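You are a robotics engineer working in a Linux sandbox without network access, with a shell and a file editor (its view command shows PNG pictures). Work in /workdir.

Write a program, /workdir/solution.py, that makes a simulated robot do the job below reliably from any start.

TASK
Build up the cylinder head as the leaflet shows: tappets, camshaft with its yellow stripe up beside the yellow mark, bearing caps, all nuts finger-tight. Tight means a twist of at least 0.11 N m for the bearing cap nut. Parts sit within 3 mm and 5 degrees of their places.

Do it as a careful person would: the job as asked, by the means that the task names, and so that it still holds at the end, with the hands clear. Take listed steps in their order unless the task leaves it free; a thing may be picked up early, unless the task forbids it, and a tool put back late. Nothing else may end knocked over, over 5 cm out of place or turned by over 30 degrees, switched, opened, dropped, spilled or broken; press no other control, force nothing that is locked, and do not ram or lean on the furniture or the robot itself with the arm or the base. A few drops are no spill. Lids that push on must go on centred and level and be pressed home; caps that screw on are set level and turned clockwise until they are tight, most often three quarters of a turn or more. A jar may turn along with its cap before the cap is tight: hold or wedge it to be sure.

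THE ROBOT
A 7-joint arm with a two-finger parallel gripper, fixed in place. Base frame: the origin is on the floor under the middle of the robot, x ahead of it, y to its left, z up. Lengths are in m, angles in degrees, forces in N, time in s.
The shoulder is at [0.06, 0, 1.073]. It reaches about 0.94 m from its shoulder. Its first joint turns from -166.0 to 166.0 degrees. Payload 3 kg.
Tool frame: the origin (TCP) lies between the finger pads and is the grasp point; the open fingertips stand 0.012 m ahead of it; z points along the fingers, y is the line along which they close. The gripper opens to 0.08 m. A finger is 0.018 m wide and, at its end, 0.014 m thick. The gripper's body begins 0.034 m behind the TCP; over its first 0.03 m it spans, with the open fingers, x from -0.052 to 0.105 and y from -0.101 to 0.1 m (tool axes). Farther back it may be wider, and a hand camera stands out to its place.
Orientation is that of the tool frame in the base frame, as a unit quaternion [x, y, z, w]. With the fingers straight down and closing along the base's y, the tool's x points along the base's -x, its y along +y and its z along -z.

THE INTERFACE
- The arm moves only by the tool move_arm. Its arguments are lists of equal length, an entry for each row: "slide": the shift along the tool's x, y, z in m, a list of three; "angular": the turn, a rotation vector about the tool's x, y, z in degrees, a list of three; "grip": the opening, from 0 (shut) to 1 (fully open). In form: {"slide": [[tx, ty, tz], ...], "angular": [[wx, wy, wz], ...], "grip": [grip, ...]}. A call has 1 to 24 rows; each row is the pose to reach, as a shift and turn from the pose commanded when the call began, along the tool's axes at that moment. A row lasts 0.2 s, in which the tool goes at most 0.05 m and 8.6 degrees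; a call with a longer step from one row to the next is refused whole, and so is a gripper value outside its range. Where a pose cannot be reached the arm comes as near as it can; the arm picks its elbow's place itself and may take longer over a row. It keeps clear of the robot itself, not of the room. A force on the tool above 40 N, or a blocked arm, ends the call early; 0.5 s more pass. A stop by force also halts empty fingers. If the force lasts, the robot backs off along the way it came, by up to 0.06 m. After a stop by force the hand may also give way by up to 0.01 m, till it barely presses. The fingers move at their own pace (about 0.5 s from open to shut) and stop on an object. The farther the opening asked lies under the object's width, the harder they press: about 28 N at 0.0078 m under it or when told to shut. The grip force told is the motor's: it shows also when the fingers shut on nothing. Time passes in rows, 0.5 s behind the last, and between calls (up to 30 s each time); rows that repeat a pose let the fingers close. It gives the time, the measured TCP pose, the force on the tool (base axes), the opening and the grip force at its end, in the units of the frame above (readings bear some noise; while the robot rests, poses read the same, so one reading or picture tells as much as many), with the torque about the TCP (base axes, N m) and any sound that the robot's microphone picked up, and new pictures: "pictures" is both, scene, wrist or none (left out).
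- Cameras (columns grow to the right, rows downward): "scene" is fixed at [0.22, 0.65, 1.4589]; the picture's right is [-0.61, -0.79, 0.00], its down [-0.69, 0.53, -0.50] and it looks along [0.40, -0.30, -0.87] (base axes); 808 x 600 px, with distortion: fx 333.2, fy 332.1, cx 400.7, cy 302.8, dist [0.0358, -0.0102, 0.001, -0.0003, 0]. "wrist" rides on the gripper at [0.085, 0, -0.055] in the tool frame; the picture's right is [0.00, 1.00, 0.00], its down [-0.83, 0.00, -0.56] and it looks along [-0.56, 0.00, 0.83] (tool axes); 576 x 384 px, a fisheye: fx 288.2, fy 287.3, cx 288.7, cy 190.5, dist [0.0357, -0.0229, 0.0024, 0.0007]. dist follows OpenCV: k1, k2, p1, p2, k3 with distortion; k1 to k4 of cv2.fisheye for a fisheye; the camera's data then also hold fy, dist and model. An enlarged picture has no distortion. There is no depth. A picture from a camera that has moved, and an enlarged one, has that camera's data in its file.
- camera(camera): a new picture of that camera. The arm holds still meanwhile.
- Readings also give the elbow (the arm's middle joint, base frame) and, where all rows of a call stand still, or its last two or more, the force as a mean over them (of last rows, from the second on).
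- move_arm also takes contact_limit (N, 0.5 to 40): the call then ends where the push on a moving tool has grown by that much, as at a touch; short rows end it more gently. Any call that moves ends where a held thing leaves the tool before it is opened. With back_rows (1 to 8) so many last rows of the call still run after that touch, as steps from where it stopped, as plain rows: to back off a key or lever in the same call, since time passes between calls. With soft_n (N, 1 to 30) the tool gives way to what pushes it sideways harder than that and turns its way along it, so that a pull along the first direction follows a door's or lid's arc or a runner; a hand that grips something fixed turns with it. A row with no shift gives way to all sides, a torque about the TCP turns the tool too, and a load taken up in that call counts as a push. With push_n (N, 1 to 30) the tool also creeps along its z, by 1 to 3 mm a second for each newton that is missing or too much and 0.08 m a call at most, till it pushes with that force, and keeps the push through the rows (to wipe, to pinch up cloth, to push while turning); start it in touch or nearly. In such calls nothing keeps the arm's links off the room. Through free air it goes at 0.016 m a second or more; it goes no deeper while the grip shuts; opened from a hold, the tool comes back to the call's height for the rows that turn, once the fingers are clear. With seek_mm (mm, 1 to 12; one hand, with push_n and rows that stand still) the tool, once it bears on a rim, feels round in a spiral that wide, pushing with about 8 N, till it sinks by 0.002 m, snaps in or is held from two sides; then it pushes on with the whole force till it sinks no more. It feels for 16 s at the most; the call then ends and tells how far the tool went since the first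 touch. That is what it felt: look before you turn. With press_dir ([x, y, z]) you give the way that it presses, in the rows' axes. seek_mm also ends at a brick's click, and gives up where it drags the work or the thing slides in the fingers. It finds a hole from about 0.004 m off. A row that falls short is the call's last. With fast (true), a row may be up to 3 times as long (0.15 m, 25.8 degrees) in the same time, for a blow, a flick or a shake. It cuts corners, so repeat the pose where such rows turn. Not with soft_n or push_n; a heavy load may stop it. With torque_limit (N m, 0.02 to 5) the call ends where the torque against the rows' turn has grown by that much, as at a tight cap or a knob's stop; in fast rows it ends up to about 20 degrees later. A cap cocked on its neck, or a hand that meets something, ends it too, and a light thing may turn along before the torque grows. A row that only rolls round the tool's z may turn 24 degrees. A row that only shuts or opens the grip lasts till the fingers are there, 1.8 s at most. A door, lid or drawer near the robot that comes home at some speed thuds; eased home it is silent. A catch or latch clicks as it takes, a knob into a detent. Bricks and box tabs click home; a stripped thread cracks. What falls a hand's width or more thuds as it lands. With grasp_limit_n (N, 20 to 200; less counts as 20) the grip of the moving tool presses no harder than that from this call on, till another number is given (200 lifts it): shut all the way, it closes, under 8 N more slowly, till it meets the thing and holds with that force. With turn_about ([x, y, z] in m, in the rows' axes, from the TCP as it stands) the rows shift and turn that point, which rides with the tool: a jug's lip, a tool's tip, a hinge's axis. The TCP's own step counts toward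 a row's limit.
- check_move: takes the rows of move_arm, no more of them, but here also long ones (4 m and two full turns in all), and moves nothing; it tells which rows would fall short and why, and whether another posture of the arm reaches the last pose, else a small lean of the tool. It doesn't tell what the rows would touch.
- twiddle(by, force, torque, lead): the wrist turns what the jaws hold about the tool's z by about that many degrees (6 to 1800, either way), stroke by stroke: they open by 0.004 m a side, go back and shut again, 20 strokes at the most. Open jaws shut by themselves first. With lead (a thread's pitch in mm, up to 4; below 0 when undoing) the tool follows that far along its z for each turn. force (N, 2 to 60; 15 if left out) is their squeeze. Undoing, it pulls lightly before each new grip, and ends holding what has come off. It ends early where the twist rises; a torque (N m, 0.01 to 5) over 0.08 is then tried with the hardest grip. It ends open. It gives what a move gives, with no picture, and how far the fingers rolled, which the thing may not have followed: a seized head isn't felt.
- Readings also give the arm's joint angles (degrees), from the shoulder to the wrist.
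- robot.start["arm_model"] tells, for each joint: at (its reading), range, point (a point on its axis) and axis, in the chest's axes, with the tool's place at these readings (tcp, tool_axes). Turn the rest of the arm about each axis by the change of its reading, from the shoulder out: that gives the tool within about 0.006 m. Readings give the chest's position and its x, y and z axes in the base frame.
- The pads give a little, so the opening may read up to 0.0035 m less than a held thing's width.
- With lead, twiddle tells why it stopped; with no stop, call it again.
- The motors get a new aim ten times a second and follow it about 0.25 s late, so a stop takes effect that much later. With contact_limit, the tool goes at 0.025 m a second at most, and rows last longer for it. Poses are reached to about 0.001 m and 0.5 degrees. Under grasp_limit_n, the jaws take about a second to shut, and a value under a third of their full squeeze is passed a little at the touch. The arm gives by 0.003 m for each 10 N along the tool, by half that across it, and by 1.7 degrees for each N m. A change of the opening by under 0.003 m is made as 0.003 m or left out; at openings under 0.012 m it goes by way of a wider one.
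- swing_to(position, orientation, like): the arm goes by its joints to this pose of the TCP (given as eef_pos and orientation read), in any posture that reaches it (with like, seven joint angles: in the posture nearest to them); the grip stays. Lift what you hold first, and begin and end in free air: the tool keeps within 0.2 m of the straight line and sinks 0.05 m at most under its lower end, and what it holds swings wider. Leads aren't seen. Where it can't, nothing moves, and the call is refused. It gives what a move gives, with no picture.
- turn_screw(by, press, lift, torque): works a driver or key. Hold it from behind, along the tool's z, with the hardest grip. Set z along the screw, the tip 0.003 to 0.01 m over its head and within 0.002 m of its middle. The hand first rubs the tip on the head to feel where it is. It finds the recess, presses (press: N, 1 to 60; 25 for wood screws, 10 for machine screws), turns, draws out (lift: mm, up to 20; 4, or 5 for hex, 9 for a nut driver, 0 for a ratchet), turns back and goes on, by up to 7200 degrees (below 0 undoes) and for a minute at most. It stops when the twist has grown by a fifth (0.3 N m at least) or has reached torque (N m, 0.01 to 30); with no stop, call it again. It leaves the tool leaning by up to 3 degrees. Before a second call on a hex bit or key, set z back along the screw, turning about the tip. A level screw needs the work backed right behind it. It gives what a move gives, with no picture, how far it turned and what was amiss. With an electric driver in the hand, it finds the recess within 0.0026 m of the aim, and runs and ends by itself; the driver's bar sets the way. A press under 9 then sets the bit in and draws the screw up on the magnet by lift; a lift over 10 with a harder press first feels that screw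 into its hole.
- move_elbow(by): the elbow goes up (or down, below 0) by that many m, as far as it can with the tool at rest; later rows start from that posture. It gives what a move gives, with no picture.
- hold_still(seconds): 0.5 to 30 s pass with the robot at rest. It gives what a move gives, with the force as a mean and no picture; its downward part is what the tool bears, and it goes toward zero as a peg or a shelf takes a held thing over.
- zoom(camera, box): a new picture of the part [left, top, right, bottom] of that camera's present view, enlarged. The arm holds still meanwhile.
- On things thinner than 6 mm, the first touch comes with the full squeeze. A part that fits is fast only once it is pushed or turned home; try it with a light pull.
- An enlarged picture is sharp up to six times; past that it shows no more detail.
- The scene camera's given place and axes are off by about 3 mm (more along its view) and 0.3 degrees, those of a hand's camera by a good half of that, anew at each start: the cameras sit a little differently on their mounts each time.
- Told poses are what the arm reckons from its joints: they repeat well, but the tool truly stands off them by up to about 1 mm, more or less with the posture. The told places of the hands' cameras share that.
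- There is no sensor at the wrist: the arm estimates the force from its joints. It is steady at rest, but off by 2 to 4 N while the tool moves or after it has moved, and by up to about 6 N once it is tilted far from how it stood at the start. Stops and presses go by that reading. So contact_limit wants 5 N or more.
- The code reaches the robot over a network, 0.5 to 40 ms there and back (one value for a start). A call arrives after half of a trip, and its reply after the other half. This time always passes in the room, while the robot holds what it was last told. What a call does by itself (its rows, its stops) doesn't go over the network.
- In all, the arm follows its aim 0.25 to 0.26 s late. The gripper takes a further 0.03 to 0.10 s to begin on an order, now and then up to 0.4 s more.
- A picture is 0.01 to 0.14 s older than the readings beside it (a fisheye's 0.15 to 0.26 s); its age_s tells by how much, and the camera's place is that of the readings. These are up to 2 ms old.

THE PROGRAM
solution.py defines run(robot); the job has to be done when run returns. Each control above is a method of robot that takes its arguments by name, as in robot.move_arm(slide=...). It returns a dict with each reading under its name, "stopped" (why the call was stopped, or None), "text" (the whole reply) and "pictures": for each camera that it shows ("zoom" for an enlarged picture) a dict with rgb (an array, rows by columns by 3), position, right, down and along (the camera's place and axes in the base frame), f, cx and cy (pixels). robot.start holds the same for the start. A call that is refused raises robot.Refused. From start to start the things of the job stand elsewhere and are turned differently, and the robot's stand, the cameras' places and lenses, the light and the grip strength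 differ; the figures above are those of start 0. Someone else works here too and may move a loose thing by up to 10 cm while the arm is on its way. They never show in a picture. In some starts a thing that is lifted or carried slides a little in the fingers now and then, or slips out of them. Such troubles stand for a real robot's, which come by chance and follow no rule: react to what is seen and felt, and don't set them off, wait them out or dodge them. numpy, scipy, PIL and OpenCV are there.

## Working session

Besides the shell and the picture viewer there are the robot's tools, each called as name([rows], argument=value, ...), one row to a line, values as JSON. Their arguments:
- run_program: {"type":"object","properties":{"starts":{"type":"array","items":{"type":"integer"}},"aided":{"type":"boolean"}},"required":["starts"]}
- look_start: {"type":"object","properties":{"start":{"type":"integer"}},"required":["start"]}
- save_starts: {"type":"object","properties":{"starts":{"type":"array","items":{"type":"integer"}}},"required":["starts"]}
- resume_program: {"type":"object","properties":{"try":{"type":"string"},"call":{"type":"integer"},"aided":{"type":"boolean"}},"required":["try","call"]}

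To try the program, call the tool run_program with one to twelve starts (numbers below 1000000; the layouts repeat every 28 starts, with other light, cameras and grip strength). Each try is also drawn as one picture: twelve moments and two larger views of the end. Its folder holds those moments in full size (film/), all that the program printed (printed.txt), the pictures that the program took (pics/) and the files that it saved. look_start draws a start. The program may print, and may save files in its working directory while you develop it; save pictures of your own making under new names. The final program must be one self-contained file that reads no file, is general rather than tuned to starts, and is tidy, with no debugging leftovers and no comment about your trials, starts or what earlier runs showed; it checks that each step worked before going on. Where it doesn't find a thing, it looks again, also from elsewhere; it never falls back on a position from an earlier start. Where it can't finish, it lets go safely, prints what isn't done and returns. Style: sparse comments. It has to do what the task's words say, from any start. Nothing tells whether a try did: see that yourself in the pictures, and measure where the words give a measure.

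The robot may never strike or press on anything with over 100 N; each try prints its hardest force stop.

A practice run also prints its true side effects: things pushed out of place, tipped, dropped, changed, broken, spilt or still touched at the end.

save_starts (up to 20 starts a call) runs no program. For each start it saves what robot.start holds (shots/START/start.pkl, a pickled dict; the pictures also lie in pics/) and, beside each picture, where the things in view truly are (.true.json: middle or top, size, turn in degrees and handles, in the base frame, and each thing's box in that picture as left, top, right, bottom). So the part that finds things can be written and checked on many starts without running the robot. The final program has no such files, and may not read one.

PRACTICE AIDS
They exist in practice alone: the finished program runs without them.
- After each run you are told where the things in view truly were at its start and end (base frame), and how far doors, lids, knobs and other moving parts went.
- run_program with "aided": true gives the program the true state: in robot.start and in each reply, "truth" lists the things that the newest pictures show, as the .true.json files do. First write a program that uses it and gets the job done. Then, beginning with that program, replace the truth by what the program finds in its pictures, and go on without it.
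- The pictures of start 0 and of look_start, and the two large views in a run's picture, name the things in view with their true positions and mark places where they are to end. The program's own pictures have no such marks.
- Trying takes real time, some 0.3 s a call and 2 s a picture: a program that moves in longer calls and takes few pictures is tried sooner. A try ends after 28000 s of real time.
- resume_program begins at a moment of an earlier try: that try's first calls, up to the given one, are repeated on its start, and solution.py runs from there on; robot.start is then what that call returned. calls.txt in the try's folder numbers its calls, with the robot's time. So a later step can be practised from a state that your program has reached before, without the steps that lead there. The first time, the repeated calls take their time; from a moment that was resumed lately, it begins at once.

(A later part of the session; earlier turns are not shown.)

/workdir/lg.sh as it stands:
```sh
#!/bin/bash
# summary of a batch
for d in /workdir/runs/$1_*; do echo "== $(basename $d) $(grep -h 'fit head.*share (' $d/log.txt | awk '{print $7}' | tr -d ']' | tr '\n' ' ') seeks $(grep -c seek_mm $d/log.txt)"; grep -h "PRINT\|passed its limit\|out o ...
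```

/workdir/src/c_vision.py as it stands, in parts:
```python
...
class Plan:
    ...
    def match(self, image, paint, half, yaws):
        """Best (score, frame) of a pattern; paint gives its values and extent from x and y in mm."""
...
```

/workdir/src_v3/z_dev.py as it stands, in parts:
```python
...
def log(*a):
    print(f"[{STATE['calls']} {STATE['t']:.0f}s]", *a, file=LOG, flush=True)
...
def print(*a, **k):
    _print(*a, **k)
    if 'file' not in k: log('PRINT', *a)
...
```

run_program(starts=[48,50,45,52,54,44,31,32,27,39])

```text
start 48: the program ran to its end; ended at 1063 s after 583 calls; force stops 0; side effects: none; picture: runs/037_start48/film.png
truly, at the start (base frame, m): large silver tappet middle [0.058, 0.689, 0.757], turned -79.0 degrees; small black tappet middle [0.072, 0.618, 0.757], turned -79.0 degrees; large silver tappet middle [0.139, 0.631, 0.757], turned -79.0 degrees; small black tappet middle [0.125, 0.702, 0.757], turned -79.0 degrees; large silver tappet middle [0.192, 0.715, 0.757], turned -79.0 degrees; small black tappet middle [0.206, 0.644, 0.757], turned -79.0 degrees; camshaft middle [0.274, 0.328, 0.769], turned -43.0 degrees; bearing cap middle [0.648, 0.271, 0.754], turned -50.0 degrees; bearing cap middle [0.682, 0.228, 0.754], turned -55.0 degrees; bearing cap middle [0.715, 0.186, 0.754], turned -51.0 degrees; bearing cap nut middle [0.585, 0.221, 0.749], turned -52.0 degrees; bearing cap nut middle [0.546, 0.19, 0.749], turned -43.0 degrees; bearing cap nut middle [0.619, 0.179, 0.749], turned -35.0 degrees; bearing cap nut middle [0.58, 0.148, 0.749], turned -26.0 degrees; bearing cap nut middle [0.652, 0.136, 0.749], turned -18.0 degrees; bearing cap nut middle [0.613, 0.105, 0.749], turned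 -9.0 degrees
truly, at the end (base frame, m): large silver tappet middle [0.356, 0.467, 0.82], turned -104.0 degrees; small black tappet middle [0.326, 0.497, 0.82], turned -123.0 degrees; large silver tappet middle [0.285, 0.538, 0.82], turned -104.0 degrees; small black tappet middle [0.397, 0.426, 0.82], turned -113.0 degrees; large silver tappet middle [0.427, 0.397, 0.82], turned -104.0 degrees; camshaft middle [0.366, 0.457, 0.848], turned -45.0 degrees; bearing cap middle [0.376, 0.447, 0.858], turned -45.0 degrees; bearing cap middle [0.305, 0.517, 0.858], turned -45.0 degrees; bearing cap middle [0.447, 0.376, 0.858], turned -45.0 degrees; bearing cap nut middle [0.43, 0.359, 0.874], turned -18.0 degrees; bearing cap nut middle [0.322, 0.535, 0.874], turned -86.0 degrees; bearing cap nut middle [0.289, 0.501, 0.874], turned -18.0 degrees; bearing cap nut middle [0.393, 0.464, 0.874], turned 34.0 degrees; bearing cap nut middle [0.464, 0.393, 0.874], turned -27.0 degrees; bearing cap nut middle [0.359, 0.43, 0.874], turned 43.0 degrees; camshaft rest middle [0.286, 0.317, 0.754], turned -43.0 degrees
real 899 cpu 36 loose 0 fitted 16

start 50: the program ran to its end; ended at 1063 s after 575 calls; force stops 2, the hardest at 40 N; side effects: none; picture: runs/037_start50/film.png
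truly, at the start (base frame, m): large silver tappet middle [0.088, 0.507, 0.757], turned -57.0 degrees; small black tappet middle [0.128, 0.447, 0.757], turned -57.0 degrees; large silver tappet middle [0.185, 0.485, 0.757], turned -57.0 degrees; small black tappet middle [0.145, 0.545, 0.757], turned -57.0 degrees; large silver tappet middle [0.202, 0.582, 0.757], turned -57.0 degrees; small black tappet middle [0.241, 0.522, 0.757], turned -57.0 degrees; camshaft middle [0.352, 0.232, 0.769], turned -43.0 degrees; bearing cap middle [0.682, 0.225, 0.754], turned -48.0 degrees; bearing cap middle [0.717, 0.183, 0.754], turned -53.0 degrees; bearing cap middle [0.751, 0.142, 0.754], turned -49.0 degrees; bearing cap nut middle [0.621, 0.173, 0.749], turned -50.0 degrees; bearing cap nut middle [0.583, 0.141, 0.749], turned -41.0 degrees; bearing cap nut middle [0.656, 0.132, 0.749], turned -33.0 degrees; bearing cap nut middle [0.617, 0.1, 0.749], turned -24.0 degrees; bearing cap nut middle [0.69, 0.091, 0.749], turned -16.0 degrees; bearing cap nut middle [0.652, 0.059, 0.749], turned -7.0 degrees
truly, at the end (base frame, m): small black tappet middle [0.397, 0.426, 0.82], turned -92.0 degrees; large silver tappet middle [0.497, 0.326, 0.82], turned -132.0 degrees; small black tappet middle [0.467, 0.356, 0.82], turned -91.0 degrees; large silver tappet middle [0.427, 0.397, 0.82], turned -93.0 degrees; small black tappet middle [0.538, 0.285, 0.82], turned 79.0 degrees; camshaft middle [0.436, 0.387, 0.848], turned -45.0 degrees; bearing cap middle [0.447, 0.377, 0.858], turned -45.0 degrees; bearing cap middle [0.376, 0.447, 0.858], turned -45.0 degrees; bearing cap middle [0.518, 0.306, 0.858], turned -44.0 degrees; bearing cap nut middle [0.393, 0.464, 0.874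], turned -24.0 degrees; bearing cap nut middle [0.359, 0.43, 0.874], turned -75.0 degrees; bearing cap nut middle [0.535, 0.322, 0.874], turned -24.0 degrees; bearing cap nut middle [0.501, 0.288, 0.874], turned 46.0 degrees; bearing cap nut middle [0.464, 0.393, 0.874], turned 37.0 degrees; bearing cap nut middle [0.43, 0.359, 0.874], turned 45.0 degrees; camshaft rest middle [0.363, 0.222, 0.754], turned -43.0 degrees
real 862 cpu 40 loose 0 fitted 16

start 45: the program ran to its end; ended at 1093 s after 617 calls; force stops 0; side effects: none; picture: runs/037_start45/film.png
truly, at the start (base frame, m): large silver tappet middle [0.05, 0.722, 0.757], turned -34.0 degrees; small black tappet middle [0.109, 0.682, 0.757], turned -34.0 degrees; large silver tappet middle [0.147, 0.739, 0.757], turned -34.0 degrees; small black tappet middle [0.087, 0.779, 0.757], turned -34.0 degrees; large silver tappet middle [0.125, 0.835, 0.757], turned -34.0 degrees; small black tappet middle [0.185, 0.795, 0.757], turned -34.0 degrees; camshaft middle [0.237, 0.438, 0.769], turned -49.0 degrees; bearing cap middle [0.521, 0.345, 0.754], turned -37.0 degrees; bearing cap middle [0.563, 0.311, 0.754], turned -42.0 degrees; bearing cap middle [0.605, 0.277, 0.754], turned -38.0 degrees; bearing cap nut middle [0.471, 0.283, 0.749], turned -39.0 degrees; bearing cap nut middle [0.44, 0.244, 0.749], turned -30.0 degrees; bearing cap nut middle [0.513, 0.249, 0.749], turned -22.0 degrees; bearing cap nut middle [0.482, 0.21, 0.749], turned -13.0 degrees; bearing cap nut middle [0.555, 0.215, 0.749], turned -5.0 degrees; bearing cap nut middle [0.524, 0.176, 0.749], turned 4.0 degrees
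truly, at the end (base frame, m): small black tappet middle [0.361, 0.603, 0.82], turned -78.0 degrees; large silver tappet middle [0.391, 0.574, 0.82], turned -20.0 degrees; small black tappet middle [0.432, 0.532, 0.82], turned -77.0 degrees; large silver tappet middle [0.462, 0.503, 0.82], turned -68.0 degrees; small black tappet middle [0.503, 0.462, 0.82], turned -69.0 degrees; camshaft middle [0.401, 0.563, 0.848], turned -45.0 degrees; bearing cap middle [0.482, 0.482, 0.858], turned -46.0 degrees; bearing cap middle [0.412, 0.553, 0.858], turned -45.0 degrees; bearing cap middle [0.341, 0.623, 0.858], turned -45.0 degrees; bearing cap nut middle [0.465, 0.465, 0.874], turned -20.0 degrees; bearing cap nut middle [0.358, 0.641, 0.874], turned -88.0 degrees; bearing cap nut middle [0.429, 0.57, 0.874], turned 31.0 degrees; bearing cap nut middle [0.499, 0.499, 0.874], turned -29.0 degrees; bearing cap nut middle [0.395, 0.536, 0.874], turned 41.0 degrees; bearing cap tray middle [0.53, 0.269, 0.746], turned -39.0 degrees; camshaft rest middle [0.249, 0.427, 0.754], turned -49.0 degrees
real 936 cpu 34 loose 0 fitted 16

start 52: the program ran to its end; ended at 1113 s after 623 calls; force stops 0; side effects: none; picture: runs/037_start52/film.png
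truly, at the start (base frame, m): large silver tappet middle [0.259, 0.675, 0.757], turned -15.0 degrees; small black tappet middle [0.328, 0.656, 0.757], turned -15.0 degrees; large silver tappet middle [0.346, 0.721, 0.757], turned -15.0 degrees; small black tappet middle [0.277, 0.74, 0.757], turned -15.0 degrees; large silver tappet middle [0.295, 0.806, 0.757], turned -15.0 degrees; small black tappet middle [0.365, 0.787, 0.757], turned -15.0 degrees; camshaft middle [0.391, 0.357, 0.769], turned -52.0 degrees; bearing cap middle [0.775, 0.341, 0.754], turned -57.0 degrees; bearing cap middle [0.803, 0.295, 0.754], turned -62.0 degrees; bearing cap middle [0.831, 0.248, 0.754], turned -58.0 degrees; bearing cap nut middle [0.707, 0.3, 0.749], turned -59.0 degrees; bearing cap nut middle [0.664, 0.274, 0.749], turned -50.0 degrees; bearing cap nut middle [0.735, 0.254, 0.749], turned -42.0 degrees; bearing cap nut middle [0.692, 0.228, 0.749], turned -33.0 degrees; bearing cap nut middle [0.762, 0.207, 0.749], turned -25.0 degrees; bearing cap nut middle [0.72, 0.182, 0.749], turned -16.0 degrees
truly, at the end (base frame, m): small black tappet middle [0.538, 0.497, 0.82], turned 130.0 degrees; large silver tappet middle [0.497, 0.538, 0.82], turned -151.0 degrees; small black tappet middle [0.467, 0.568, 0.82], turned -41.0 degrees; large silver tappet middle [0.568, 0.468, 0.82], turned -37.0 degrees; small black tappet middle [0.609, 0.427, 0.82], turned -40.0 degrees; camshaft middle [0.507, 0.528, 0.848], turned -45.0 degrees; bearing cap middle [0.517, 0.518, 0.858], turned -45.0 degrees; bearing cap middle [0.447, 0.588, 0.858], turned -45.0 degrees; bearing cap middle [0.588, 0.447, 0.858], turned -45.0 degrees; bearing cap nut middle [0.464, 0.605,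 0.874], turned -25.0 degrees; bearing cap nut middle [0.605, 0.464, 0.874], turned -25.0 degrees; bearing cap nut middle [0.571, 0.43, 0.874], turned 43.0 degrees; bearing cap nut middle [0.535, 0.535, 0.874], turned -25.0 degrees; bearing cap nut middle [0.501, 0.501, 0.874], turned 43.0 degrees; cylinder head leaflet middle [0.781, 0.63, 0.873], turned -46.0 degrees; camshaft rest middle [0.4, 0.344, 0.754], turned -52.0 degrees
real 940 cpu 37 loose 0 fitted 16

start 54: the program ran to its end; ended at 1128 s after 679 calls; force stops 0; side effects: none; picture: runs/037_start54/film.png
truly, at the start (base frame, m): large silver tappet middle [0.603, 0.51, 0.757], turned -105.0 degrees; small black tappet middle [0.585, 0.44, 0.757], turned -105.0 degrees; large silver tappet middle [0.651, 0.423, 0.757], turned -105.0 degrees; small black tappet middle [0.669, 0.493, 0.757], turned -105.0 degrees; large silver tappet middle [0.735, 0.476, 0.757], turned -105.0 degrees; small black tappet middle [0.717, 0.406, 0.757], turned -105.0 degrees; camshaft middle [0.546, 0.138, 0.769], turned -78.0 degrees; bearing cap middle [0.849, -0.213, 0.754], turned -94.0 degrees; bearing cap middle [0.843, -0.267, 0.754], turned -99.0 degrees; bearing cap middle [0.838, -0.32, 0.754], turned -95.0 degrees; bearing cap nut middle [0.769, -0.205, 0.749], turned -96.0 degrees; bearing cap nut middle [0.719, -0.2, 0.749], turned -87.0 degrees; bearing cap nut middle [0.764, -0.259, 0.749], turned -79.0 degrees; bearing cap nut middle [0.714, -0.254, 0.749], turned -70.0 degrees; bearing cap nut middle [0.758, -0.312, 0.749], turned -62.0 degrees; bearing cap nut middle [0.708, -0.307, 0.749], turned -53.0 degrees
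truly, at the end (base frame, m): small black tappet middle [0.732, 0.171, 0.82], turned -145.0 degrees; small black tappet middle [0.732, -0.029, 0.82], turned -144.0 degrees; small black tappet middle [0.732, 0.071, 0.82], turned -136.0 degrees; camshaft middle [0.732, 0.116, 0.848], turned -90.0 degrees; bearing cap middle [0.732, 0.1, 0.858], turned -90.0 degrees; bearing cap middle [0.732, 0.2, 0.858], turned -90.0 degrees; bearing cap middle [0.732, 0.0, 0.858], turned -90.0 degrees; bearing cap nut middle [0.708, 0.2, 0.874], turned -64.0 degrees; bearing cap nut middle [0.756, 0.1, 0.874], turned -133.0 degrees; bearing cap nut middle [0.756, 0.0, 0.874], turned -73.0 degrees; bearing cap nut middle [0.708, 0.0, 0.874], turned -4.0 degrees; bearing cap nut middle [0.756, 0.2, 0.874], turned -73.0 degrees; bearing cap nut middle [0.708, 0.1, 0.874], turned -4.0 degrees; cylinder head leaflet middle [1.029, 0.12, 0.873], turned -95.0 degrees; camshaft rest middle [0.549, 0.123, 0.754], turned -79.0 degrees; bearing cap tray middle [0.79, -0.261, 0.746], turned -96.0 degrees
bearing cap 1: a bearing cap slipped out of the fingers
real 955 cpu 36 loose 0 fitted 16

start 44: the program ran to its end; ended at 1071 s after 604 calls; force stops 0; side effects: none; picture: runs/037_start44/film.png
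truly, at the start (base frame, m): large silver tappet middle [0.063, 0.772, 0.757], turned -56.0 degrees; small black tappet middle [0.104, 0.713, 0.757], turned -56.0 degrees; large silver tappet middle [0.16, 0.751, 0.757], turned -56.0 degrees; small black tappet middle [0.119, 0.811, 0.757], turned -56.0 degrees; large silver tappet middle [0.176, 0.849, 0.757], turned -56.0 degrees; small black tappet middle [0.216, 0.79, 0.757], turned -56.0 degrees; camshaft middle [0.301, 0.454, 0.769], turned -52.0 degrees; bearing cap middle [0.698, 0.405, 0.754], turned -60.0 degrees; bearing cap middle [0.724, 0.358, 0.754], turned -65.0 degrees; bearing cap middle [0.75, 0.31, 0.754], turned -61.0 degrees; bearing cap nut middle [0.628, 0.368, 0.749], turned -62.0 degrees; bearing cap nut middle [0.584, 0.344, 0.749], turned -53.0 degrees; bearing cap nut middle [0.654, 0.32, 0.749], turned -45.0 degrees; bearing cap nut middle [0.61, 0.296, 0.749], turned -36.0 degrees; bearing cap nut middle [0.679, 0.272, 0.749], turned -28.0 degrees; bearing cap nut middle [0.635, 0.249, 0.749], turned -19.0 degrees
truly, at the end (base frame, m): large silver tappet middle [0.427, 0.609, 0.82], turned -101.0 degrees; small black tappet middle [0.397, 0.638, 0.82], turned -101.0 degrees; large silver tappet middle [0.356, 0.679, 0.82], turned -91.0 degrees; large silver tappet middle [0.497, 0.538, 0.82], turned -55.0 degrees; camshaft middle [0.436, 0.599, 0.848], turned -45.0 degrees; bearing cap middle [0.447, 0.588, 0.858], turned -45.0 degrees; bearing cap middle [0.376, 0.659, 0.858], turned -45.0 degrees; bearing cap middle [0.518, 0.517, 0.858], turned -45.0 degrees; bearing cap nut middle [0.464, 0.605, 0.874], turned -81.0 degrees; bearing cap nut middle [0.43, 0.571, 0.874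], turned -73.0 degrees; bearing cap nut middle [0.535, 0.535, 0.874], turned -21.0 degrees; bearing cap nut middle [0.501, 0.501, 0.874], turned -74.0 degrees; bearing cap nut middle [0.393, 0.676, 0.874], turned -21.0 degrees; bearing cap nut middle [0.359, 0.642, 0.874], turned 46.0 degrees; cylinder head leaflet middle [0.592, 0.788, 0.873], turned -55.0 degrees; camshaft rest middle [0.311, 0.442, 0.754], turned -52.0 degrees
real 878 cpu 34 loose 0 fitted 16

start 31: the program ran to its end; ended at 1102 s after 594 calls; force stops 0; side effects: none; picture: runs/037_start31/film.png
truly, at the start (base frame, m): large silver tappet middle [0.06, 0.682, 0.757], turned -8.0 degrees; small black tappet middle [0.131, 0.672, 0.757], turned -8.0 degrees; large silver tappet middle [0.141, 0.74, 0.757], turned -8.0 degrees; small black tappet middle [0.07, 0.75, 0.757], turned -8.0 degrees; large silver tappet middle [0.079, 0.817, 0.757], turned -8.0 degrees; small black tappet middle [0.15, 0.807, 0.757], turned -8.0 degrees; camshaft middle [0.206, 0.323, 0.769], turned -45.0 degrees; bearing cap middle [0.541, 0.382, 0.754], turned -56.0 degrees; bearing cap middle [0.569, 0.336, 0.754], turned -61.0 degrees; bearing cap middle [0.597, 0.29, 0.754], turned -57.0 degrees; bearing cap nut middle [0.473, 0.34, 0.749], turned -58.0 degrees; bearing cap nut middle [0.43, 0.314, 0.749], turned -49.0 degrees; bearing cap nut middle [0.501, 0.294, 0.749], turned -41.0 degrees; bearing cap nut middle [0.458, 0.268, 0.749], turned -32.0 degrees; bearing cap nut middle [0.529, 0.248, 0.749], turned -24.0 degrees; bearing cap nut middle [0.487, 0.222, 0.749], turned -15.0 degrees
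truly, at the end (base frame, m): large silver tappet middle [0.214, 0.609, 0.82], turned -93.0 degrees; small black tappet middle [0.396, 0.426, 0.82], turned -41.0 degrees; large silver tappet middle [0.285, 0.538, 0.82], turned -153.0 degrees; small black tappet middle [0.255, 0.568, 0.82], turned -54.0 degrees; large silver tappet middle [0.356, 0.467, 0.82], turned -54.0 degrees; small black tappet middle [0.326, 0.497, 0.82], turned -38.0 degrees; camshaft middle [0.295, 0.528, 0.848], turned -45.0 degrees; bearing cap middle [0.376, 0.447, 0.858], turned -45.0 degrees; bearing cap middle [0.235, 0.588, 0.858], turned -45.0 degrees; bearing cap middle [0.306, 0.518, 0.858], turned -45.0 degrees; bearing cap nut middle [0.359, 0.43, 0.874], turned -79.0 degrees; bearing cap nut middle [0.393, 0.464, 0.874], turned -28.0 degrees; bearing cap nut middle [0.252, 0.605, 0.874], turned -28.0 degrees; bearing cap nut middle [0.218, 0.571, 0.874], turned -80.0 degrees; bearing cap nut middle [0.322, 0.535, 0.874], turned -28.0 degrees; bearing cap nut middle [0.289, 0.501, 0.874], turned 41.0 degrees
real 906 cpu 37 loose 0 fitted 16

start 32: the program ran to its end; ended at 1117 s after 624 calls; force stops 0; side effects: none; picture: runs/037_start32/film.png
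truly, at the start (base frame, m): large silver tappet middle [0.17, 0.677, 0.757], turned -15.0 degrees; small black tappet middle [0.24, 0.658, 0.757], turned -15.0 degrees; large silver tappet middle [0.258, 0.723, 0.757], turned -15.0 degrees; small black tappet middle [0.188, 0.742, 0.757], turned -15.0 degrees; large silver tappet middle [0.206, 0.808, 0.757], turned -15.0 degrees; small black tappet middle [0.276, 0.789, 0.757], turned -15.0 degrees; camshaft middle [0.3, 0.317, 0.769], turned -49.0 degrees; bearing cap middle [0.702, 0.263, 0.754], turned -52.0 degrees; bearing cap middle [0.733, 0.219, 0.754], turned -57.0 degrees; bearing cap middle [0.765, 0.176, 0.754], turned -53.0 degrees; bearing cap nut middle [0.637, 0.216, 0.749], turned -54.0 degrees; bearing cap nut middle [0.596, 0.187, 0.749], turned -45.0 degrees; bearing cap nut middle [0.669, 0.173, 0.749], turned -37.0 degrees; bearing cap nut middle [0.628, 0.143, 0.749], turned -28.0 degrees; bearing cap nut middle [0.7, 0.129, 0.749], turned -20.0 degrees; bearing cap nut middle [0.66, 0.1, 0.749], turned -11.0 degrees
truly, at the end (base frame, m): small black tappet middle [0.396, 0.497, 0.82], turned -40.0 degrees; large silver tappet middle [0.426, 0.467, 0.82], turned -10.0 degrees; small black tappet middle [0.468, 0.427, 0.82], turned -51.0 degrees; large silver tappet middle [0.497, 0.397, 0.82], turned -46.0 degrees; small black tappet middle [0.538, 0.356, 0.82], turned -46.0 degrees; camshaft middle [0.436, 0.457, 0.848], turned -45.0 degrees; bearing cap middle [0.446, 0.447, 0.858], turned -45.0 degrees; bearing cap middle [0.376, 0.518, 0.858], turned -45.0 degrees; bearing cap middle [0.517, 0.376, 0.858], turned -45.0 degrees; bearing cap nut middle [0.393, 0.535, 0.874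], turned -29.0 degrees; bearing cap nut middle [0.359, 0.501, 0.874], turned -81.0 degrees; bearing cap nut middle [0.535, 0.393, 0.874], turned -29.0 degrees; bearing cap nut middle [0.501, 0.359, 0.874], turned 39.0 degrees; bearing cap nut middle [0.464, 0.464, 0.874], turned 30.0 degrees; bearing cap nut middle [0.43, 0.43, 0.874], turned 40.0 degrees; cylinder head leaflet middle [0.696, 0.626, 0.873], turned -38.0 degrees
real 953 cpu 35 loose 0 fitted 16

start 27: the program ran to its end; ended at 1030 s after 592 calls; force stops 0; side effects: none; picture: runs/037_start27/film.png
truly, at the start (base frame, m): large silver tappet middle [0.118, 0.628, 0.757], turned -64.0 degrees; small black tappet middle [0.149, 0.563, 0.757], turned -64.0 degrees; large silver tappet middle [0.211, 0.593, 0.757], turned -64.0 degrees; small black tappet middle [0.179, 0.658, 0.757], turned -64.0 degrees; large silver tappet middle [0.24, 0.687, 0.757], turned -64.0 degrees; small black tappet middle [0.272, 0.623, 0.757], turned -64.0 degrees; camshaft middle [0.323, 0.292, 0.769], turned -48.0 degrees; bearing cap middle [0.646, 0.266, 0.754], turned -45.0 degrees; bearing cap middle [0.683, 0.226, 0.754], turned -50.0 degrees; bearing cap middle [0.72, 0.187, 0.754], turned -46.0 degrees; bearing cap nut middle [0.588, 0.212, 0.749], turned -47.0 degrees; bearing cap nut middle [0.551, 0.178, 0.749], turned -38.0 degrees; bearing cap nut middle [0.624, 0.172, 0.749], turned -30.0 degrees; bearing cap nut middle [0.587, 0.138, 0.749], turned -21.0 degrees; bearing cap nut middle [0.661, 0.132, 0.749], turned -13.0 degrees; bearing cap nut middle [0.624, 0.099, 0.749], turned -4.0 degrees
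truly, at the end (base frame, m): large silver tappet middle [0.356, 0.538, 0.82], turned -99.0 degrees; small black tappet middle [0.396, 0.497, 0.82], turned -99.0 degrees; large silver tappet middle [0.427, 0.467, 0.82], turned -108.0 degrees; small black tappet middle [0.467, 0.427, 0.82], turned -100.0 degrees; large silver tappet middle [0.497, 0.397, 0.82], turned -98.0 degrees; camshaft middle [0.436, 0.458, 0.848], turned -45.0 degrees; bearing cap middle [0.447, 0.447, 0.858], turned -45.0 degrees; bearing cap middle [0.376, 0.518, 0.858], turned -45.0 degrees; bearing cap middle [0.518, 0.376, 0.858], turned -45.0 degrees; bearing cap nut middle [0.393, 0.535, 0.874], turned -23.0 degrees; bearing cap nut middle [0.501, 0.359, 0.874], turned -14.0 degrees; bearing cap nut middle [0.359, 0.501, 0.874], turned -15.0 degrees; bearing cap nut middle [0.464, 0.464, 0.874], turned 38.0 degrees; bearing cap nut middle [0.535, 0.393, 0.874], turned 38.0 degrees; bearing cap nut middle [0.43, 0.43, 0.874], turned 45.0 degrees; cylinder head leaflet middle [0.737, 0.571, 0.873], turned -41.0 degrees
real 898 cpu 37 loose 0 fitted 16

start 39: the program ran to its end; ended at 1032 s after 560 calls; force stops 0; side effects: none; picture: runs/037_start39/film.png
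truly, at the start (base frame, m): large silver tappet middle [0.091, 0.659, 0.757], turned -57.0 degrees; small black tappet middle [0.13, 0.598, 0.757], turned -57.0 degrees; large silver tappet middle [0.187, 0.635, 0.757], turned -57.0 degrees; small black tappet middle [0.148, 0.696, 0.757], turned -57.0 degrees; large silver tappet middle [0.206, 0.732, 0.757], turned -57.0 degrees; small black tappet middle [0.245, 0.672, 0.757], turned -57.0 degrees; camshaft middle [0.249, 0.337, 0.769], turned -46.0 degrees; bearing cap middle [0.582, 0.23, 0.754], turned -26.0 degrees; bearing cap middle [0.63, 0.205, 0.754], turned -31.0 degrees; bearing cap middle [0.678, 0.18, 0.754], turned -27.0 degrees; bearing cap nut middle [0.545, 0.16, 0.749], turned -28.0 degrees; bearing cap nut middle [0.522, 0.116, 0.749], turned -19.0 degrees; bearing cap nut middle [0.593, 0.135, 0.749], turned -11.0 degrees; bearing cap nut middle [0.57, 0.09, 0.749], turned -2.0 degrees; bearing cap nut middle [0.641, 0.109, 0.749], turned 6.0 degrees; bearing cap nut middle [0.617, 0.065, 0.749], turned 15.0 degrees
truly, at the end (base frame, m): large silver tappet middle [0.285, 0.538, 0.82], turned -101.0 degrees; small black tappet middle [0.326, 0.497, 0.82], turned -102.0 degrees; large silver tappet middle [0.426, 0.397, 0.82], turned 88.0 degrees; large silver tappet middle [0.356, 0.467, 0.82], turned -93.0 degrees; camshaft middle [0.366, 0.457, 0.848], turned -45.0 degrees; bearing cap middle [0.376, 0.447, 0.858], turned -45.0 degrees; bearing cap middle [0.306, 0.518, 0.858], turned -45.0 degrees; bearing cap middle [0.447, 0.376, 0.858], turned -45.0 degrees; bearing cap nut middle [0.289, 0.501, 0.874], turned -14.0 degrees; bearing cap nut middle [0.393, 0.464, 0.874],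 turned 39.0 degrees; bearing cap nut middle [0.43, 0.359, 0.874], turned 47.0 degrees; bearing cap nut middle [0.359, 0.43, 0.874], turned 46.0 degrees; bearing cap nut middle [0.464, 0.393, 0.874], turned 39.0 degrees; bearing cap nut middle [0.322, 0.535, 0.874], turned 38.0 degrees; cylinder head leaflet middle [0.627, 0.573, 0.873], turned -45.0 degrees; camshaft rest middle [0.26, 0.326, 0.754], turned -46.0 degrees
real 856 cpu 37 loose 0 fitted 16
```

```bash
cd /workdir && ./lg.sh 037 200 && grep -n "STOP" runs/037_start50/log.txt | grep -v "seek\|contact" | cut -c1-330; ls runs/037_start50 | grep -v ckpt; ls runs/037_start50/film
```

```text
== 037_start27 823.2 823.6  seeks 6
== 037_start31 821.1 824.6  seeks 7
== 037_start32 823.8 824.5  seeks 10
== 037_start39 823.5 824.5  seeks 7
== 037_start44 824.0 824.0  seeks 4
== 037_start45 824.0 824.4  seeks 6
== 037_start48 822.9 824.4  seeks 6
== 037_start50 823.4 825.0  seeks 10
[462 848s]   mv 7 {'contact_limit': 6} [0.4995, 0.2901, 0.8939] F [-0.2, -1.0, -3.0] Mz 0.08 w 0.0122 29.3 j [34, 12, -1, 132, 0, 36, -102] elb 1.36 STOP stopped in row 4: the force on the tool passed
[520 960s]   mv 7 {'contact_limit': 6} [0.5335, 0.3243, 0.8941] F [0.2, -2.2, -2.3] Mz 0.04 w 0.0125 29.0 j [33, 19, 1, 122, 0, 40, -100] elb 1.35 STOP stopped in row 4: the force on the tool passed i
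== 037_start52 824.2 824.2  seeks 6
== 037_start54 825.5 824.6  seeks 1
[152 268s] PRINT bearing cap 1: a bearing cap slipped out of the fingers
calls.txt
film
film.png
log.txt
pics
printed.txt
solution.py
state.pkl
00_0s.png
01_43s.png
02_93s.png
03_117s.png
04_174s.png
05_249s.png
06_347s.png
07_499s.png
08_684s.png
09_802s.png
10_939s.png
11_1063s.png
```

View /workdir/runs/037_start50/film.png

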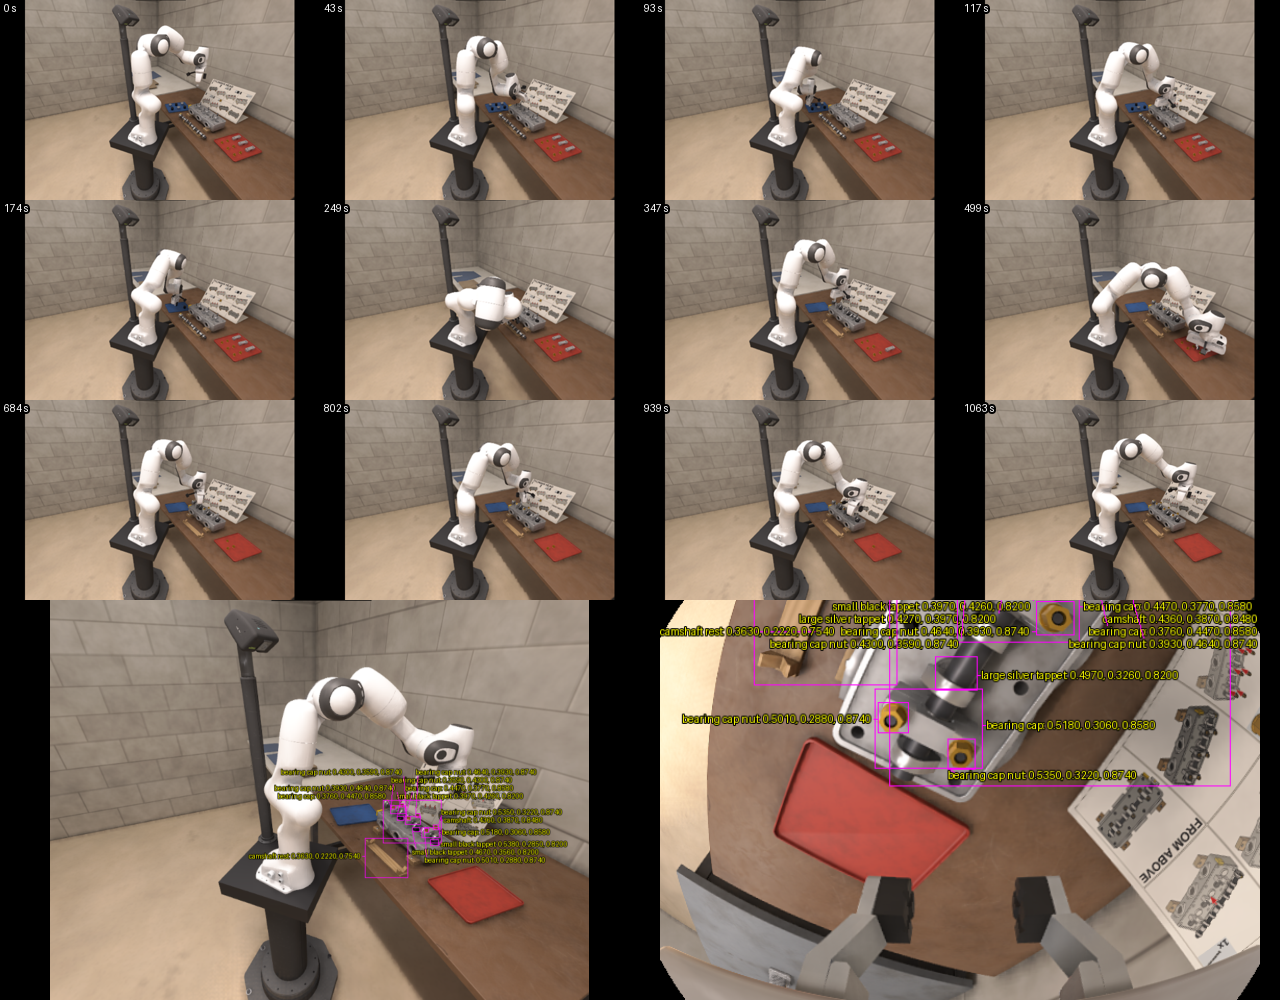

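```bash
cd /workdir && awk '{n=substr($1,2)+0; if(n>=455 && n<=512) print}' runs/037_start50/log.txt | grep -v "  zoom" | sed 's/ elb [0-9.]*//; s/j \[.*, \(-*[0-9]*\)\] /j7 \1 /' | cut -c1-235 | awk '!/ fit /|| /share 0.[6-9]/' | head -70
```

```text
[455 838s]   mv 3  [0.6185, 0.1007, 0.7786] F [1.9, 0.0, -1.0] Mz 0.29 w 0.0288 0.0 j7 -66  
[456 839s]   mv 6 {'contact_limit': 6.0} [0.6194, 0.1014, 0.7608] F [2.0, -2.6, -1.3] Mz 0.17 w 0.0288 0.0 j7 -66  
[457 841s]   mv 3  [0.6196, 0.1011, 0.761] F [0.2, -2.1, -1.8] Mz 0.14 w 0.0125 28.6 j7 -66  
[458 842s]   mv 5  [0.6188, 0.101, 0.7908] F [0.4, -0.1, -2.3] Mz 0.05 w 0.0125 28.6 j7 -65  
[459 846s]   mv 16  [0.5009, 0.2901, 0.9101] F [0.7, -0.9, -1.2] Mz 0.28 w 0.0125 28.7 j7 -101  
[460 846s] fit nut [501.8, 289.3, 899.9] yaw 135.08 tilt 0.4 moved [0.7, -0.0, -0.8] [-0.0, -0.3, 0.0] share 0.87 
[460 846s] fit nut [502.0, 289.2, 900.0] yaw 135.08 tilt 0.2 moved [0.2, -0.0, -0.1] [0.0, 0.0, 0.0] share 0.87 
[461 847s]   mv 3  [0.5005, 0.2908, 0.8989] F [0.9, -0.4, -3.4] Mz 0.03 w 0.0125 29.3 j7 -102  
[462 848s]   mv 7 {'contact_limit': 6} [0.4995, 0.2901, 0.8939] F [-0.2, -1.0, -3.0] Mz 0.08 w 0.0122 29.3 j7 -102 STOP stopped in row 4: the force on the tool passed its limit at 40 N (the readings are from af ['stops so far: 1, the h
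[463 854s]   mv 3 {'push_n': 8.0, 'seek_mm': 3.0} [0.4995, 0.29, 0.8939] F [0.4, -0.1, -2.4] Mz 0.1 w 0.0122 29.4 j7 -102 STOP stopped in row 3: it sank and bears again, or is held from two sides; the commanded pose i ['the tool went s
[464 856s]   mv 3  [0.4995, 0.29, 0.8939] F [-0.1, -1.2, -2.2] Mz 0.08 w 0.0232 0.0 j7 -102  ['stops so far: 1, the hardest at 40 N']
[465 857s]   mv 3  [0.4995, 0.2901, 0.9291] F [1.9, -2.0, -2.4] Mz 0.2 w 0.0232 0.0 j7 -102  ['stops so far: 1, the hardest at 40 N']
[466 857s] fit nut [501.1, 289.0, 883.6] yaw 136.52 tilt 0.3 moved [0.3, -0.1, 0.1] [0.2, -0.2, 1.2] share 0.84 
[466 857s] fit nut [501.0, 289.1, 883.6] yaw 136.53 tilt 0.3 moved [0.3, -0.1, 1.1] [0.2, -0.2, 1.2] share 0.84 
[466 857s] fit nut [501.1, 289.0, 883.6] yaw 136.59 tilt 0.3 moved [0.3, -0.1, 0.1] [0.2, -0.2, -8.7] share 0.83 
[467 860s]   mv 10  [0.5017, 0.2898, 0.9061] F [0.6, 0.2, -0.7] Mz 0.08 w 0.0232 0.0 j7 -161  ['stops so far: 1, the hardest at 40 N']
[468 862s]   mv 7 {'contact_limit': 6.0} [0.5015, 0.2891, 0.8947] F [0.5, -1.4, -0.9] Mz 0.15 w 0.0232 0.0 j7 -162  ['stops so far: 1, the hardest at 40 N']
[469 863s]   mv 3  [0.5016, 0.2887, 0.8948] F [0.0, -3.3, -0.5] Mz 0.2 w 0.0122 28.8 j7 -162  ['stops so far: 1, the hardest at 40 N']
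[470 866s]   mv 11  [0.5003, 0.2892, 0.8938] F [-2.3, -3.2, -2.5] Mz 0.22 w 0.0122 29.4 j7 50  ['stops so far: 1, the hardest at 40 N']
[471 867s]   mv 3  [0.5011, 0.2893, 0.8937] F [-0.8, -2.3, -2.0] Mz 0.23 w 0.0232 0.0 j7 50  ['stops so far: 1, the hardest at 40 N']
[472 870s]   mv 12  [0.5015, 0.2896, 0.8935] F [1.3, -0.4, -3.3] Mz 0.09 w 0.0232 0.1 j7 -181  ['stops so far: 1, the hardest at 40 N']
[473 871s]   mv 3  [0.5019, 0.2894, 0.8936] F [1.7, -1.3, -3.8] Mz 0.07 w 0.0122 28.5 j7 -181  ['stops so far: 1, the hardest at 40 N']
[474 874s]   mv 11  [0.4997, 0.2889, 0.8928] F [-3.4, -3.2, -1.8] Mz 0.0 w 0.0122 28.9 j7 32  ['stops so far: 1, the hardest at 40 N']
[475 876s]   mv 3  [0.4997, 0.2889, 0.8928] F [0.9, -1.2, -2.9] Mz 0.04 w 0.0232 0.1 j7 33  ['stops so far: 1, the hardest at 40 N']
[476 878s]   mv 9  [0.5014, 0.2896, 0.8926] F [2.6, -0.8, -1.3] Mz 0.21 w 0.0232 0.0 j7 -142  ['stops so far: 1, the hardest at 40 N']
[477 879s]   mv 3  [0.5013, 0.2889, 0.8926] F [1.5, -4.1, 0.2] Mz 0.2 w 0.0122 29.2 j7 -142  ['stops so far: 1, the hardest at 40 N']
[478 882s]   mv 11  [0.5005, 0.2891, 0.8919] F [-1.7, -0.9, -2.2] Mz 0.26 w 0.0122 28.8 j7 71  ['stops so far: 1, the hardest at 40 N']
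[479 883s]   mv 3  [0.5016, 0.2896, 0.8919] F [0.6, -0.3, -1.0] Mz 0.15 w 0.0232 0.0 j7 71  ['stops so far: 1, the hardest at 40 N']
[480 886s]   mv 12  [0.5014, 0.2896, 0.892] F [0.2, -2.4, -1.4] Mz 0.11 w 0.0232 0.0 j7 -160  ['stops so far: 1, the hardest at 40 N']
[481 887s]   mv 3  [0.5015, 0.2891, 0.892] F [0.2, -3.5, -1.8] Mz 0.18 w 0.0122 28.9 j7 -160  ['stops so far: 1, the hardest at 40 N']
[482 890s]   mv 11  [0.5004, 0.2891, 0.8911] F [-1.2, -3.4, -2.5] Mz -0.01 w 0.0122 28.6 j7 52  ['stops so far: 1, the hardest at 40 N']
[483 891s]   mv 3  [0.5014, 0.2893, 0.891] F [0.6, -1.0, -1.8] Mz 0.14 w 0.0232 0.0 j7 52  ['stops so far: 1, the hardest at 40 N']
[484 894s]   mv 12  [0.5016, 0.2891, 0.8915] F [1.0, 0.6, -3.2] Mz 0.12 w 0.0232 0.0 j7 -180  ['stops so far: 1, the hardest at 40 N']
[485 895s]   mv 3  [0.5016, 0.2892, 0.8915] F [0.8, 0.9, -3.2] Mz 0.13 w 0.0122 28.2 j7 -180  ['stops so far: 1, the hardest at 40 N']
[486 898s]   mv 11  [0.5001, 0.289, 0.8909] F [-5.1, -3.6, -0.1] Mz 0.08 w 0.0122 28.9 j7 33  ['stops so far: 1, the hardest at 40 N']
[487 900s]   mv 3  [0.5001, 0.289, 0.8909] F [0.6, -0.9, -1.3] Mz 0.12 w 0.0232 0.1 j7 33  ['stops so far: 1, the hardest at 40 N']
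[488 902s]   mv 9  [0.5018, 0.2901, 0.891] F [2.3, 0.8, -1.1] Mz 0.1 w 0.0232 0.2 j7 -141  ['stops so far: 1, the hardest at 40 N']
[489 903s]   mv 3  [0.5017, 0.2888, 0.8907] F [0.3, -3.4, 0.2] Mz 0.08 w 0.0122 29.4 j7 -141  ['stops so far: 1, the hardest at 40 N']
[490 906s]   mv 11  [0.5004, 0.2892, 0.8901] F [-1.7, -3.3, -0.7] Mz 0.17 w 0.0122 29.0 j7 71  ['stops so far: 1, the hardest at 40 N']
[491 907s]   mv 3  [0.5016, 0.2896, 0.8901] F [0.3, -0.7, -1.1] Mz 0.11 w 0.0232 0.1 j7 71  ['stops so far: 1, the hardest at 40 N']
[492 910s]   mv 12  [0.5015, 0.2898, 0.8898] F [0.2, -2.2, -1.4] Mz 0.07 w 0.0232 0.0 j7 -160  ['stops so far: 1, the hardest at 40 N']
[493 912s]   mv 3  [0.5015, 0.2892, 0.8897] F [-0.1, -4.9, -1.6] Mz 0.17 w 0.0122 28.5 j7 -160  ['stops so far: 1, the hardest at 40 N']
[494 914s]   mv 11  [0.5, 0.2892, 0.8891] F [-1.6, -2.0, -2.0] Mz 0.11 w 0.0122 29.3 j7 52  ['stops so far: 1, the hardest at 40 N']
[495 916s]   mv 3  [0.5014, 0.2894, 0.8889] F [2.1, -0.4, -2.7] Mz 0.06 w 0.0232 0.1 j7 52  ['stops so far: 1, the hardest at 40 N']
[496 919s]   mv 12  [0.5016, 0.2896, 0.889] F [0.1, -2.7, -2.2] Mz 0.11 w 0.0232 0.1 j7 -180  ['stops so far: 1, the hardest at 40 N']
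[497 920s]   mv 3  [0.5017, 0.2894, 0.889] F [0.4, -3.7, -2.3] Mz 0.12 w 0.0122 29.0 j7 -180  ['stops so far: 1, the hardest at 40 N']
[498 923s]   mv 11  [0.5001, 0.289, 0.8881] F [-4.4, -3.9, 0.7] Mz 0.15 w 0.0122 28.9 j7 33  ['stops so far: 1, the hardest at 40 N']
[499 924s]   mv 3  [0.5001, 0.289, 0.8881] F [0.7, -0.5, -0.1] Mz 0.19 w 0.0232 0.0 j7 33  ['stops so far: 1, the hardest at 40 N']
[500 927s]   mv 9  [0.5019, 0.2895, 0.8884] F [0.6, -0.3, -3.5] Mz 0.1 w 0.0232 0.0 j7 -142  ['stops so far: 1, the hardest at 40 N']
[501 928s]   mv 3  [0.5019, 0.2889, 0.8884] F [0.0, -3.5, -2.8] Mz -0.08 w 0.0122 28.6 j7 -142  ['stops so far: 1, the hardest at 40 N']
[502 931s]   mv 11  [0.5003, 0.2893, 0.8875] F [-1.6, -3.9, -1.7] Mz 0.26 w 0.0122 29.0 j7 71  ['stops so far: 1, the hardest at 40 N']
[503 932s]   mv 3  [0.5011, 0.2898, 0.8875] F [1.5, -1.6, -3.4] Mz 0.19 w 0.0232 0.1 j7 71  ['stops so far: 1, the hardest at 40 N']
[504 935s]   mv 12  [0.5016, 0.2893, 0.8875] F [1.0, -0.5, -3.4] Mz 0.09 w 0.0232 0.1 j7 -160  ['stops so far: 1, the hardest at 40 N']
[505 936s]   mv 3  [0.5016, 0.2891, 0.8876] F [1.4, -1.1, -2.4] Mz 0.07 w 0.0122 28.8 j7 -160  ['stops so far: 1, the hardest at 40 N']
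[506 939s]   mv 11  [0.5018, 0.2883, 0.887] F [1.0, -3.2, -1.2] Mz 0.07 w 0.0137 28.9 j7 52  ['stops so far: 1, the hardest at 40 N']
[507 940s]   mv 3  [0.5016, 0.2893, 0.8867] F [1.0, -0.3, -1.9] Mz 0.21 w 0.0227 0.0 j7 52  ['stops so far: 1, the hardest at 40 N']
[508 942s]   mv 3  [0.5014, 0.2891, 0.9215] F [1.1, 0.6, -2.7] Mz 0.02 w 0.0227 0.2 j7 54  ['stops so far: 1, the hardest at 40 N']
[509 942s] fit nut [500.8, 289.0, 876.1] yaw 136.11 tilt 0.2 moved [0.0, -0.1, -0.4] [-0.0, 0.2, 0.8] share 0.82 
[509 942s] fit nut [500.8, 289.0, 876.0] yaw 136.13 tilt 0.2 moved [0.1, -0.1, 0.5] [-0.0, 0.2, 0.8] share 0.82 
[509 942s] fit nut [501.1, 288.9, 875.6] yaw 136.09 tilt 0.1 moved [-0.3, -0.3, 1.1] [-0.1, 0.1, 0.8] share 0.84 
[509 942s] STEP 15 nut 6 [100, 24] call 509
[510 947s]   mv 24  [0.6572, 0.133, 0.8066] F [0.3, -1.3, -0.8] Mz 0.12 w 0.0287 0.1 j7 -114  ['stops so far: 1, the hardest at 40 N']
[511 948s]   mv 2  [0.6569, 0.1332, 0.8058] F [1.3, -0.8, -1.7] Mz 0.25 w 0.0287 0.0 j7 -114  ['stops so far: 1, the hardest at 40 N']
[512 948s] fit nut [655.8, 133.9, 750.0] yaw -1.96 tilt 0.0 moved [0.2, -0.2, 0.0] [0.0, 0.0, -2.0] share 0.75 
[512 948s] GRASP nut [656.0, 134.0, 750.0] lies 0 final True tilt 0 askew 0 shift 0.0 w 13.0 room 50.0 
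```

```bash
cd /workdir && cat > t23.py <<'E'
import re,glob,sys,numpy as np
pat=re.compile(r"\[(\d+) \d+s\]   mv (\d+) (\{.*?\})? ?\[(.*?)\] F \[(.*?)\] Mz (\S+) w (\S+) (\S+) j \[(.*?)\](.*)")
for d in sorted(glob.glob(f'runs/{sys.argv[1]}_*')):
    steps=open(d+'/log.txt').read().split('STEP')
    out=[];o2=[]
    for s in steps:
        if not re.match(r' \d+ nut',s): continue
        m=[x for x in map(pat.match,s.split('\n')) if x]
        rows=[(int(x[2]),x[3] or '',np.array(eval(x[4])),float(x[6]),float(x[7]),float(x[8]),eval(x[9])[-1],x[10]) for x in m]
        k=max(i for i,r in enumerate(rows) if r[5]>10)
        out.append(f"{rows[k][0]}r {rows[k-1][3]:+.2f}>{rows[k][3]:+.2f}>{rows[k+1][3]:+.2f} w{rows[k][4]*1e3:.1f}")
        k=max(i for i,r in enumerate(rows) if r[5]>10 and 'contact' in r[1])
        dd=(rows[k][2]-rows[k-1][2])*1e3
        o2.append(f"{np.hypot(*dd[:2]):.1f},{dd[2]:.1f}{'!' if '40 N (' in rows[k][7] else 's' if 'STOP' in rows[k][7] else ''}{'K' if 'seek' in rows[k+1][1] else ''}")
    print(d[-2:],'g%.0f'%rows[k][5],' | '.join(out)); print('      ',' '.join(o2))
E
python3 t23.py 037
```

```text
27 g26 3r -0.07>+0.09>+0.03 w13.9 | 3r +0.06>+0.08>+0.02 w13.9 | 3r -0.02>-0.19>-0.10 w13.7 | 3r +0.11>+0.13>+0.06 w13.9 | 3r -0.02>+0.02>+0.06 w13.9 | 3r -0.10>-0.03>-0.04 w13.2
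       1.2,-5.6sK 1.2,-6.3sK 0.7,-5.6sK 0.4,-6.0sK 0.4,-6.3sK 0.4,-6.3s
31 g38 3r +0.04>+0.30>+0.22 w13.6 | 3r +0.08>+0.19>-0.01 w13.2 | 11r +0.03>+0.01>+0.06 w13.6 | 11r +0.06>+0.15>+0.00 w13.6 | 3r +0.14>+0.09>-0.01 w13.6 | 3r +0.20>+0.01>+0.04 w13.6
       0.1,-5.0sK 0.5,-5.7s 0.1,-6.2sK 0.2,-5.2sK 0.4,-5.9sK 0.4,-5.8sK
32 g41 3r +0.01>+0.05>-0.02 w13.2 | 3r +0.22>-0.01>-0.07 w14.0 | 3r -0.04>+0.23>-0.04 w13.6 | 3r +0.18>-0.07>-0.07 w14.0 | 3r +0.04>+0.22>-0.07 w13.2 | 3r +0.06>+0.30>+0.05 w13.6
       0.3,-5.3sK 0.3,-5.8sK 0.3,-5.3sK 0.7,-5.9sK 0.4,-6.3s 0.6,-6.1sK
39 g26 3r +0.03>+0.06>-0.05 w13.8 | 3r +0.23>+0.10>-0.02 w13.8 | 3r +0.29>+0.01>+0.04 w13.9 | 3r +0.02>+0.16>+0.12 w13.8 | 3r +0.16>+0.16>+0.25 w14.2 | 3r +0.03>+0.07>+0.03 w13.9
       0.2,-5.5sK 0.5,-6.1sK 0.8,-5.5sK 0.4,-5.7sK 0.1,-5.8sK 1.2,-6.0sK
44 g24 3r +0.39>+0.04>+0.25 w14.0 | 3r +0.04>+0.18>+0.16 w14.2 | 3r +0.11>+0.17>+0.04 w14.2 | 3r +0.10>+0.16>+0.07 w13.9 | 3r +0.07>+0.29>+0.16 w14.0 | 3r +0.24>+0.16>+0.13 w13.9
       0.7,-5.3sK 0.3,-6.5sK 0.7,-6.3sK 0.5,-5.8s 0.5,-6.2sK 0.4,-6.3s
45 g42 3r +0.33>+0.11>+0.15 w13.7 | 3r +0.26>+0.00>+0.06 w13.7 | 3r +0.15>+0.30>+0.11 w13.4 | 3r +0.34>-0.09>+0.07 w13.7 | 3r +0.04>+0.20>-0.03 w13.4 | 3r +0.17>+0.28>+0.04 w13.2
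       0.3,-5.9s 0.2,-6.0sK 0.4,-6.3s 0.4,-6.5s 0.2,-6.5sK 0.8,-5.9sK
48 g32 3r +0.03>-0.01>-0.13 w13.9 | 3r -0.27>-0.02>-0.17 w13.4 | 3r -0.24>+0.01>-0.29 w13.4 | 3r -0.19>-0.33>-0.26 w13.9 | 3r -0.24>-0.01>-0.32 w13.4 | 3r -0.21>-0.02>-0.19 w13.4
       0.3,-6.4s 0.5,-5.7s 1.4,-5.3sK 1.5,-6.4sK 0.6,-6.1sK 1.1,-5.8sK
50 g29 3r +0.35>+0.26>+0.20 w13.9 | 3r +0.27>+0.29>+0.19 w13.7 | 3r +0.16>+0.35>+0.30 w13.9 | 11r +0.12>+0.07>+0.09 w13.9 | 11r +0.07>+0.07>+0.21 w13.7 | 3r +0.13>+0.25>+0.14 w13.7
       0.4,-4.6sK 0.7,-5.8sK 0.7,-5.7sK 0.6,-5.1sK 1.2,-5.0!K 0.6,-4.1!K
52 g34 3r +0.16>+0.06>-0.08 w13.8 | 3r +0.16>+0.17>+0.06 w13.8 | 3r +0.18>+0.21>+0.03 w13.8 | 3r +0.28>+0.16>+0.06 w13.8 | 3r +0.28>+0.15>+0.11 w13.8 | 3r +0.23>+0.17>+0.08 w13.4
       0.4,-6.7sK 0.9,-5.7sK 0.4,-6.1sK 0.5,-4.5sK 1.0,-6.4sK 0.4,-6.7sK
54 g35 3r +0.19>-0.10>-0.08 w14.0 | 3r +0.16>+0.16>+0.09 w14.0 | 3r +0.25>+0.17>+0.08 w14.0 | 3r +0.11>+0.16>+0.07 w14.0 | 3r +0.04>+0.13>-0.11 w13.3 | 3r +0.16>-0.13>+0.00 w13.7
       0.5,-6.2s 0.3,-6.5s 0.9,-6.1s 0.6,-5.5s 0.2,-6.3s 0.5,-6.6s
```

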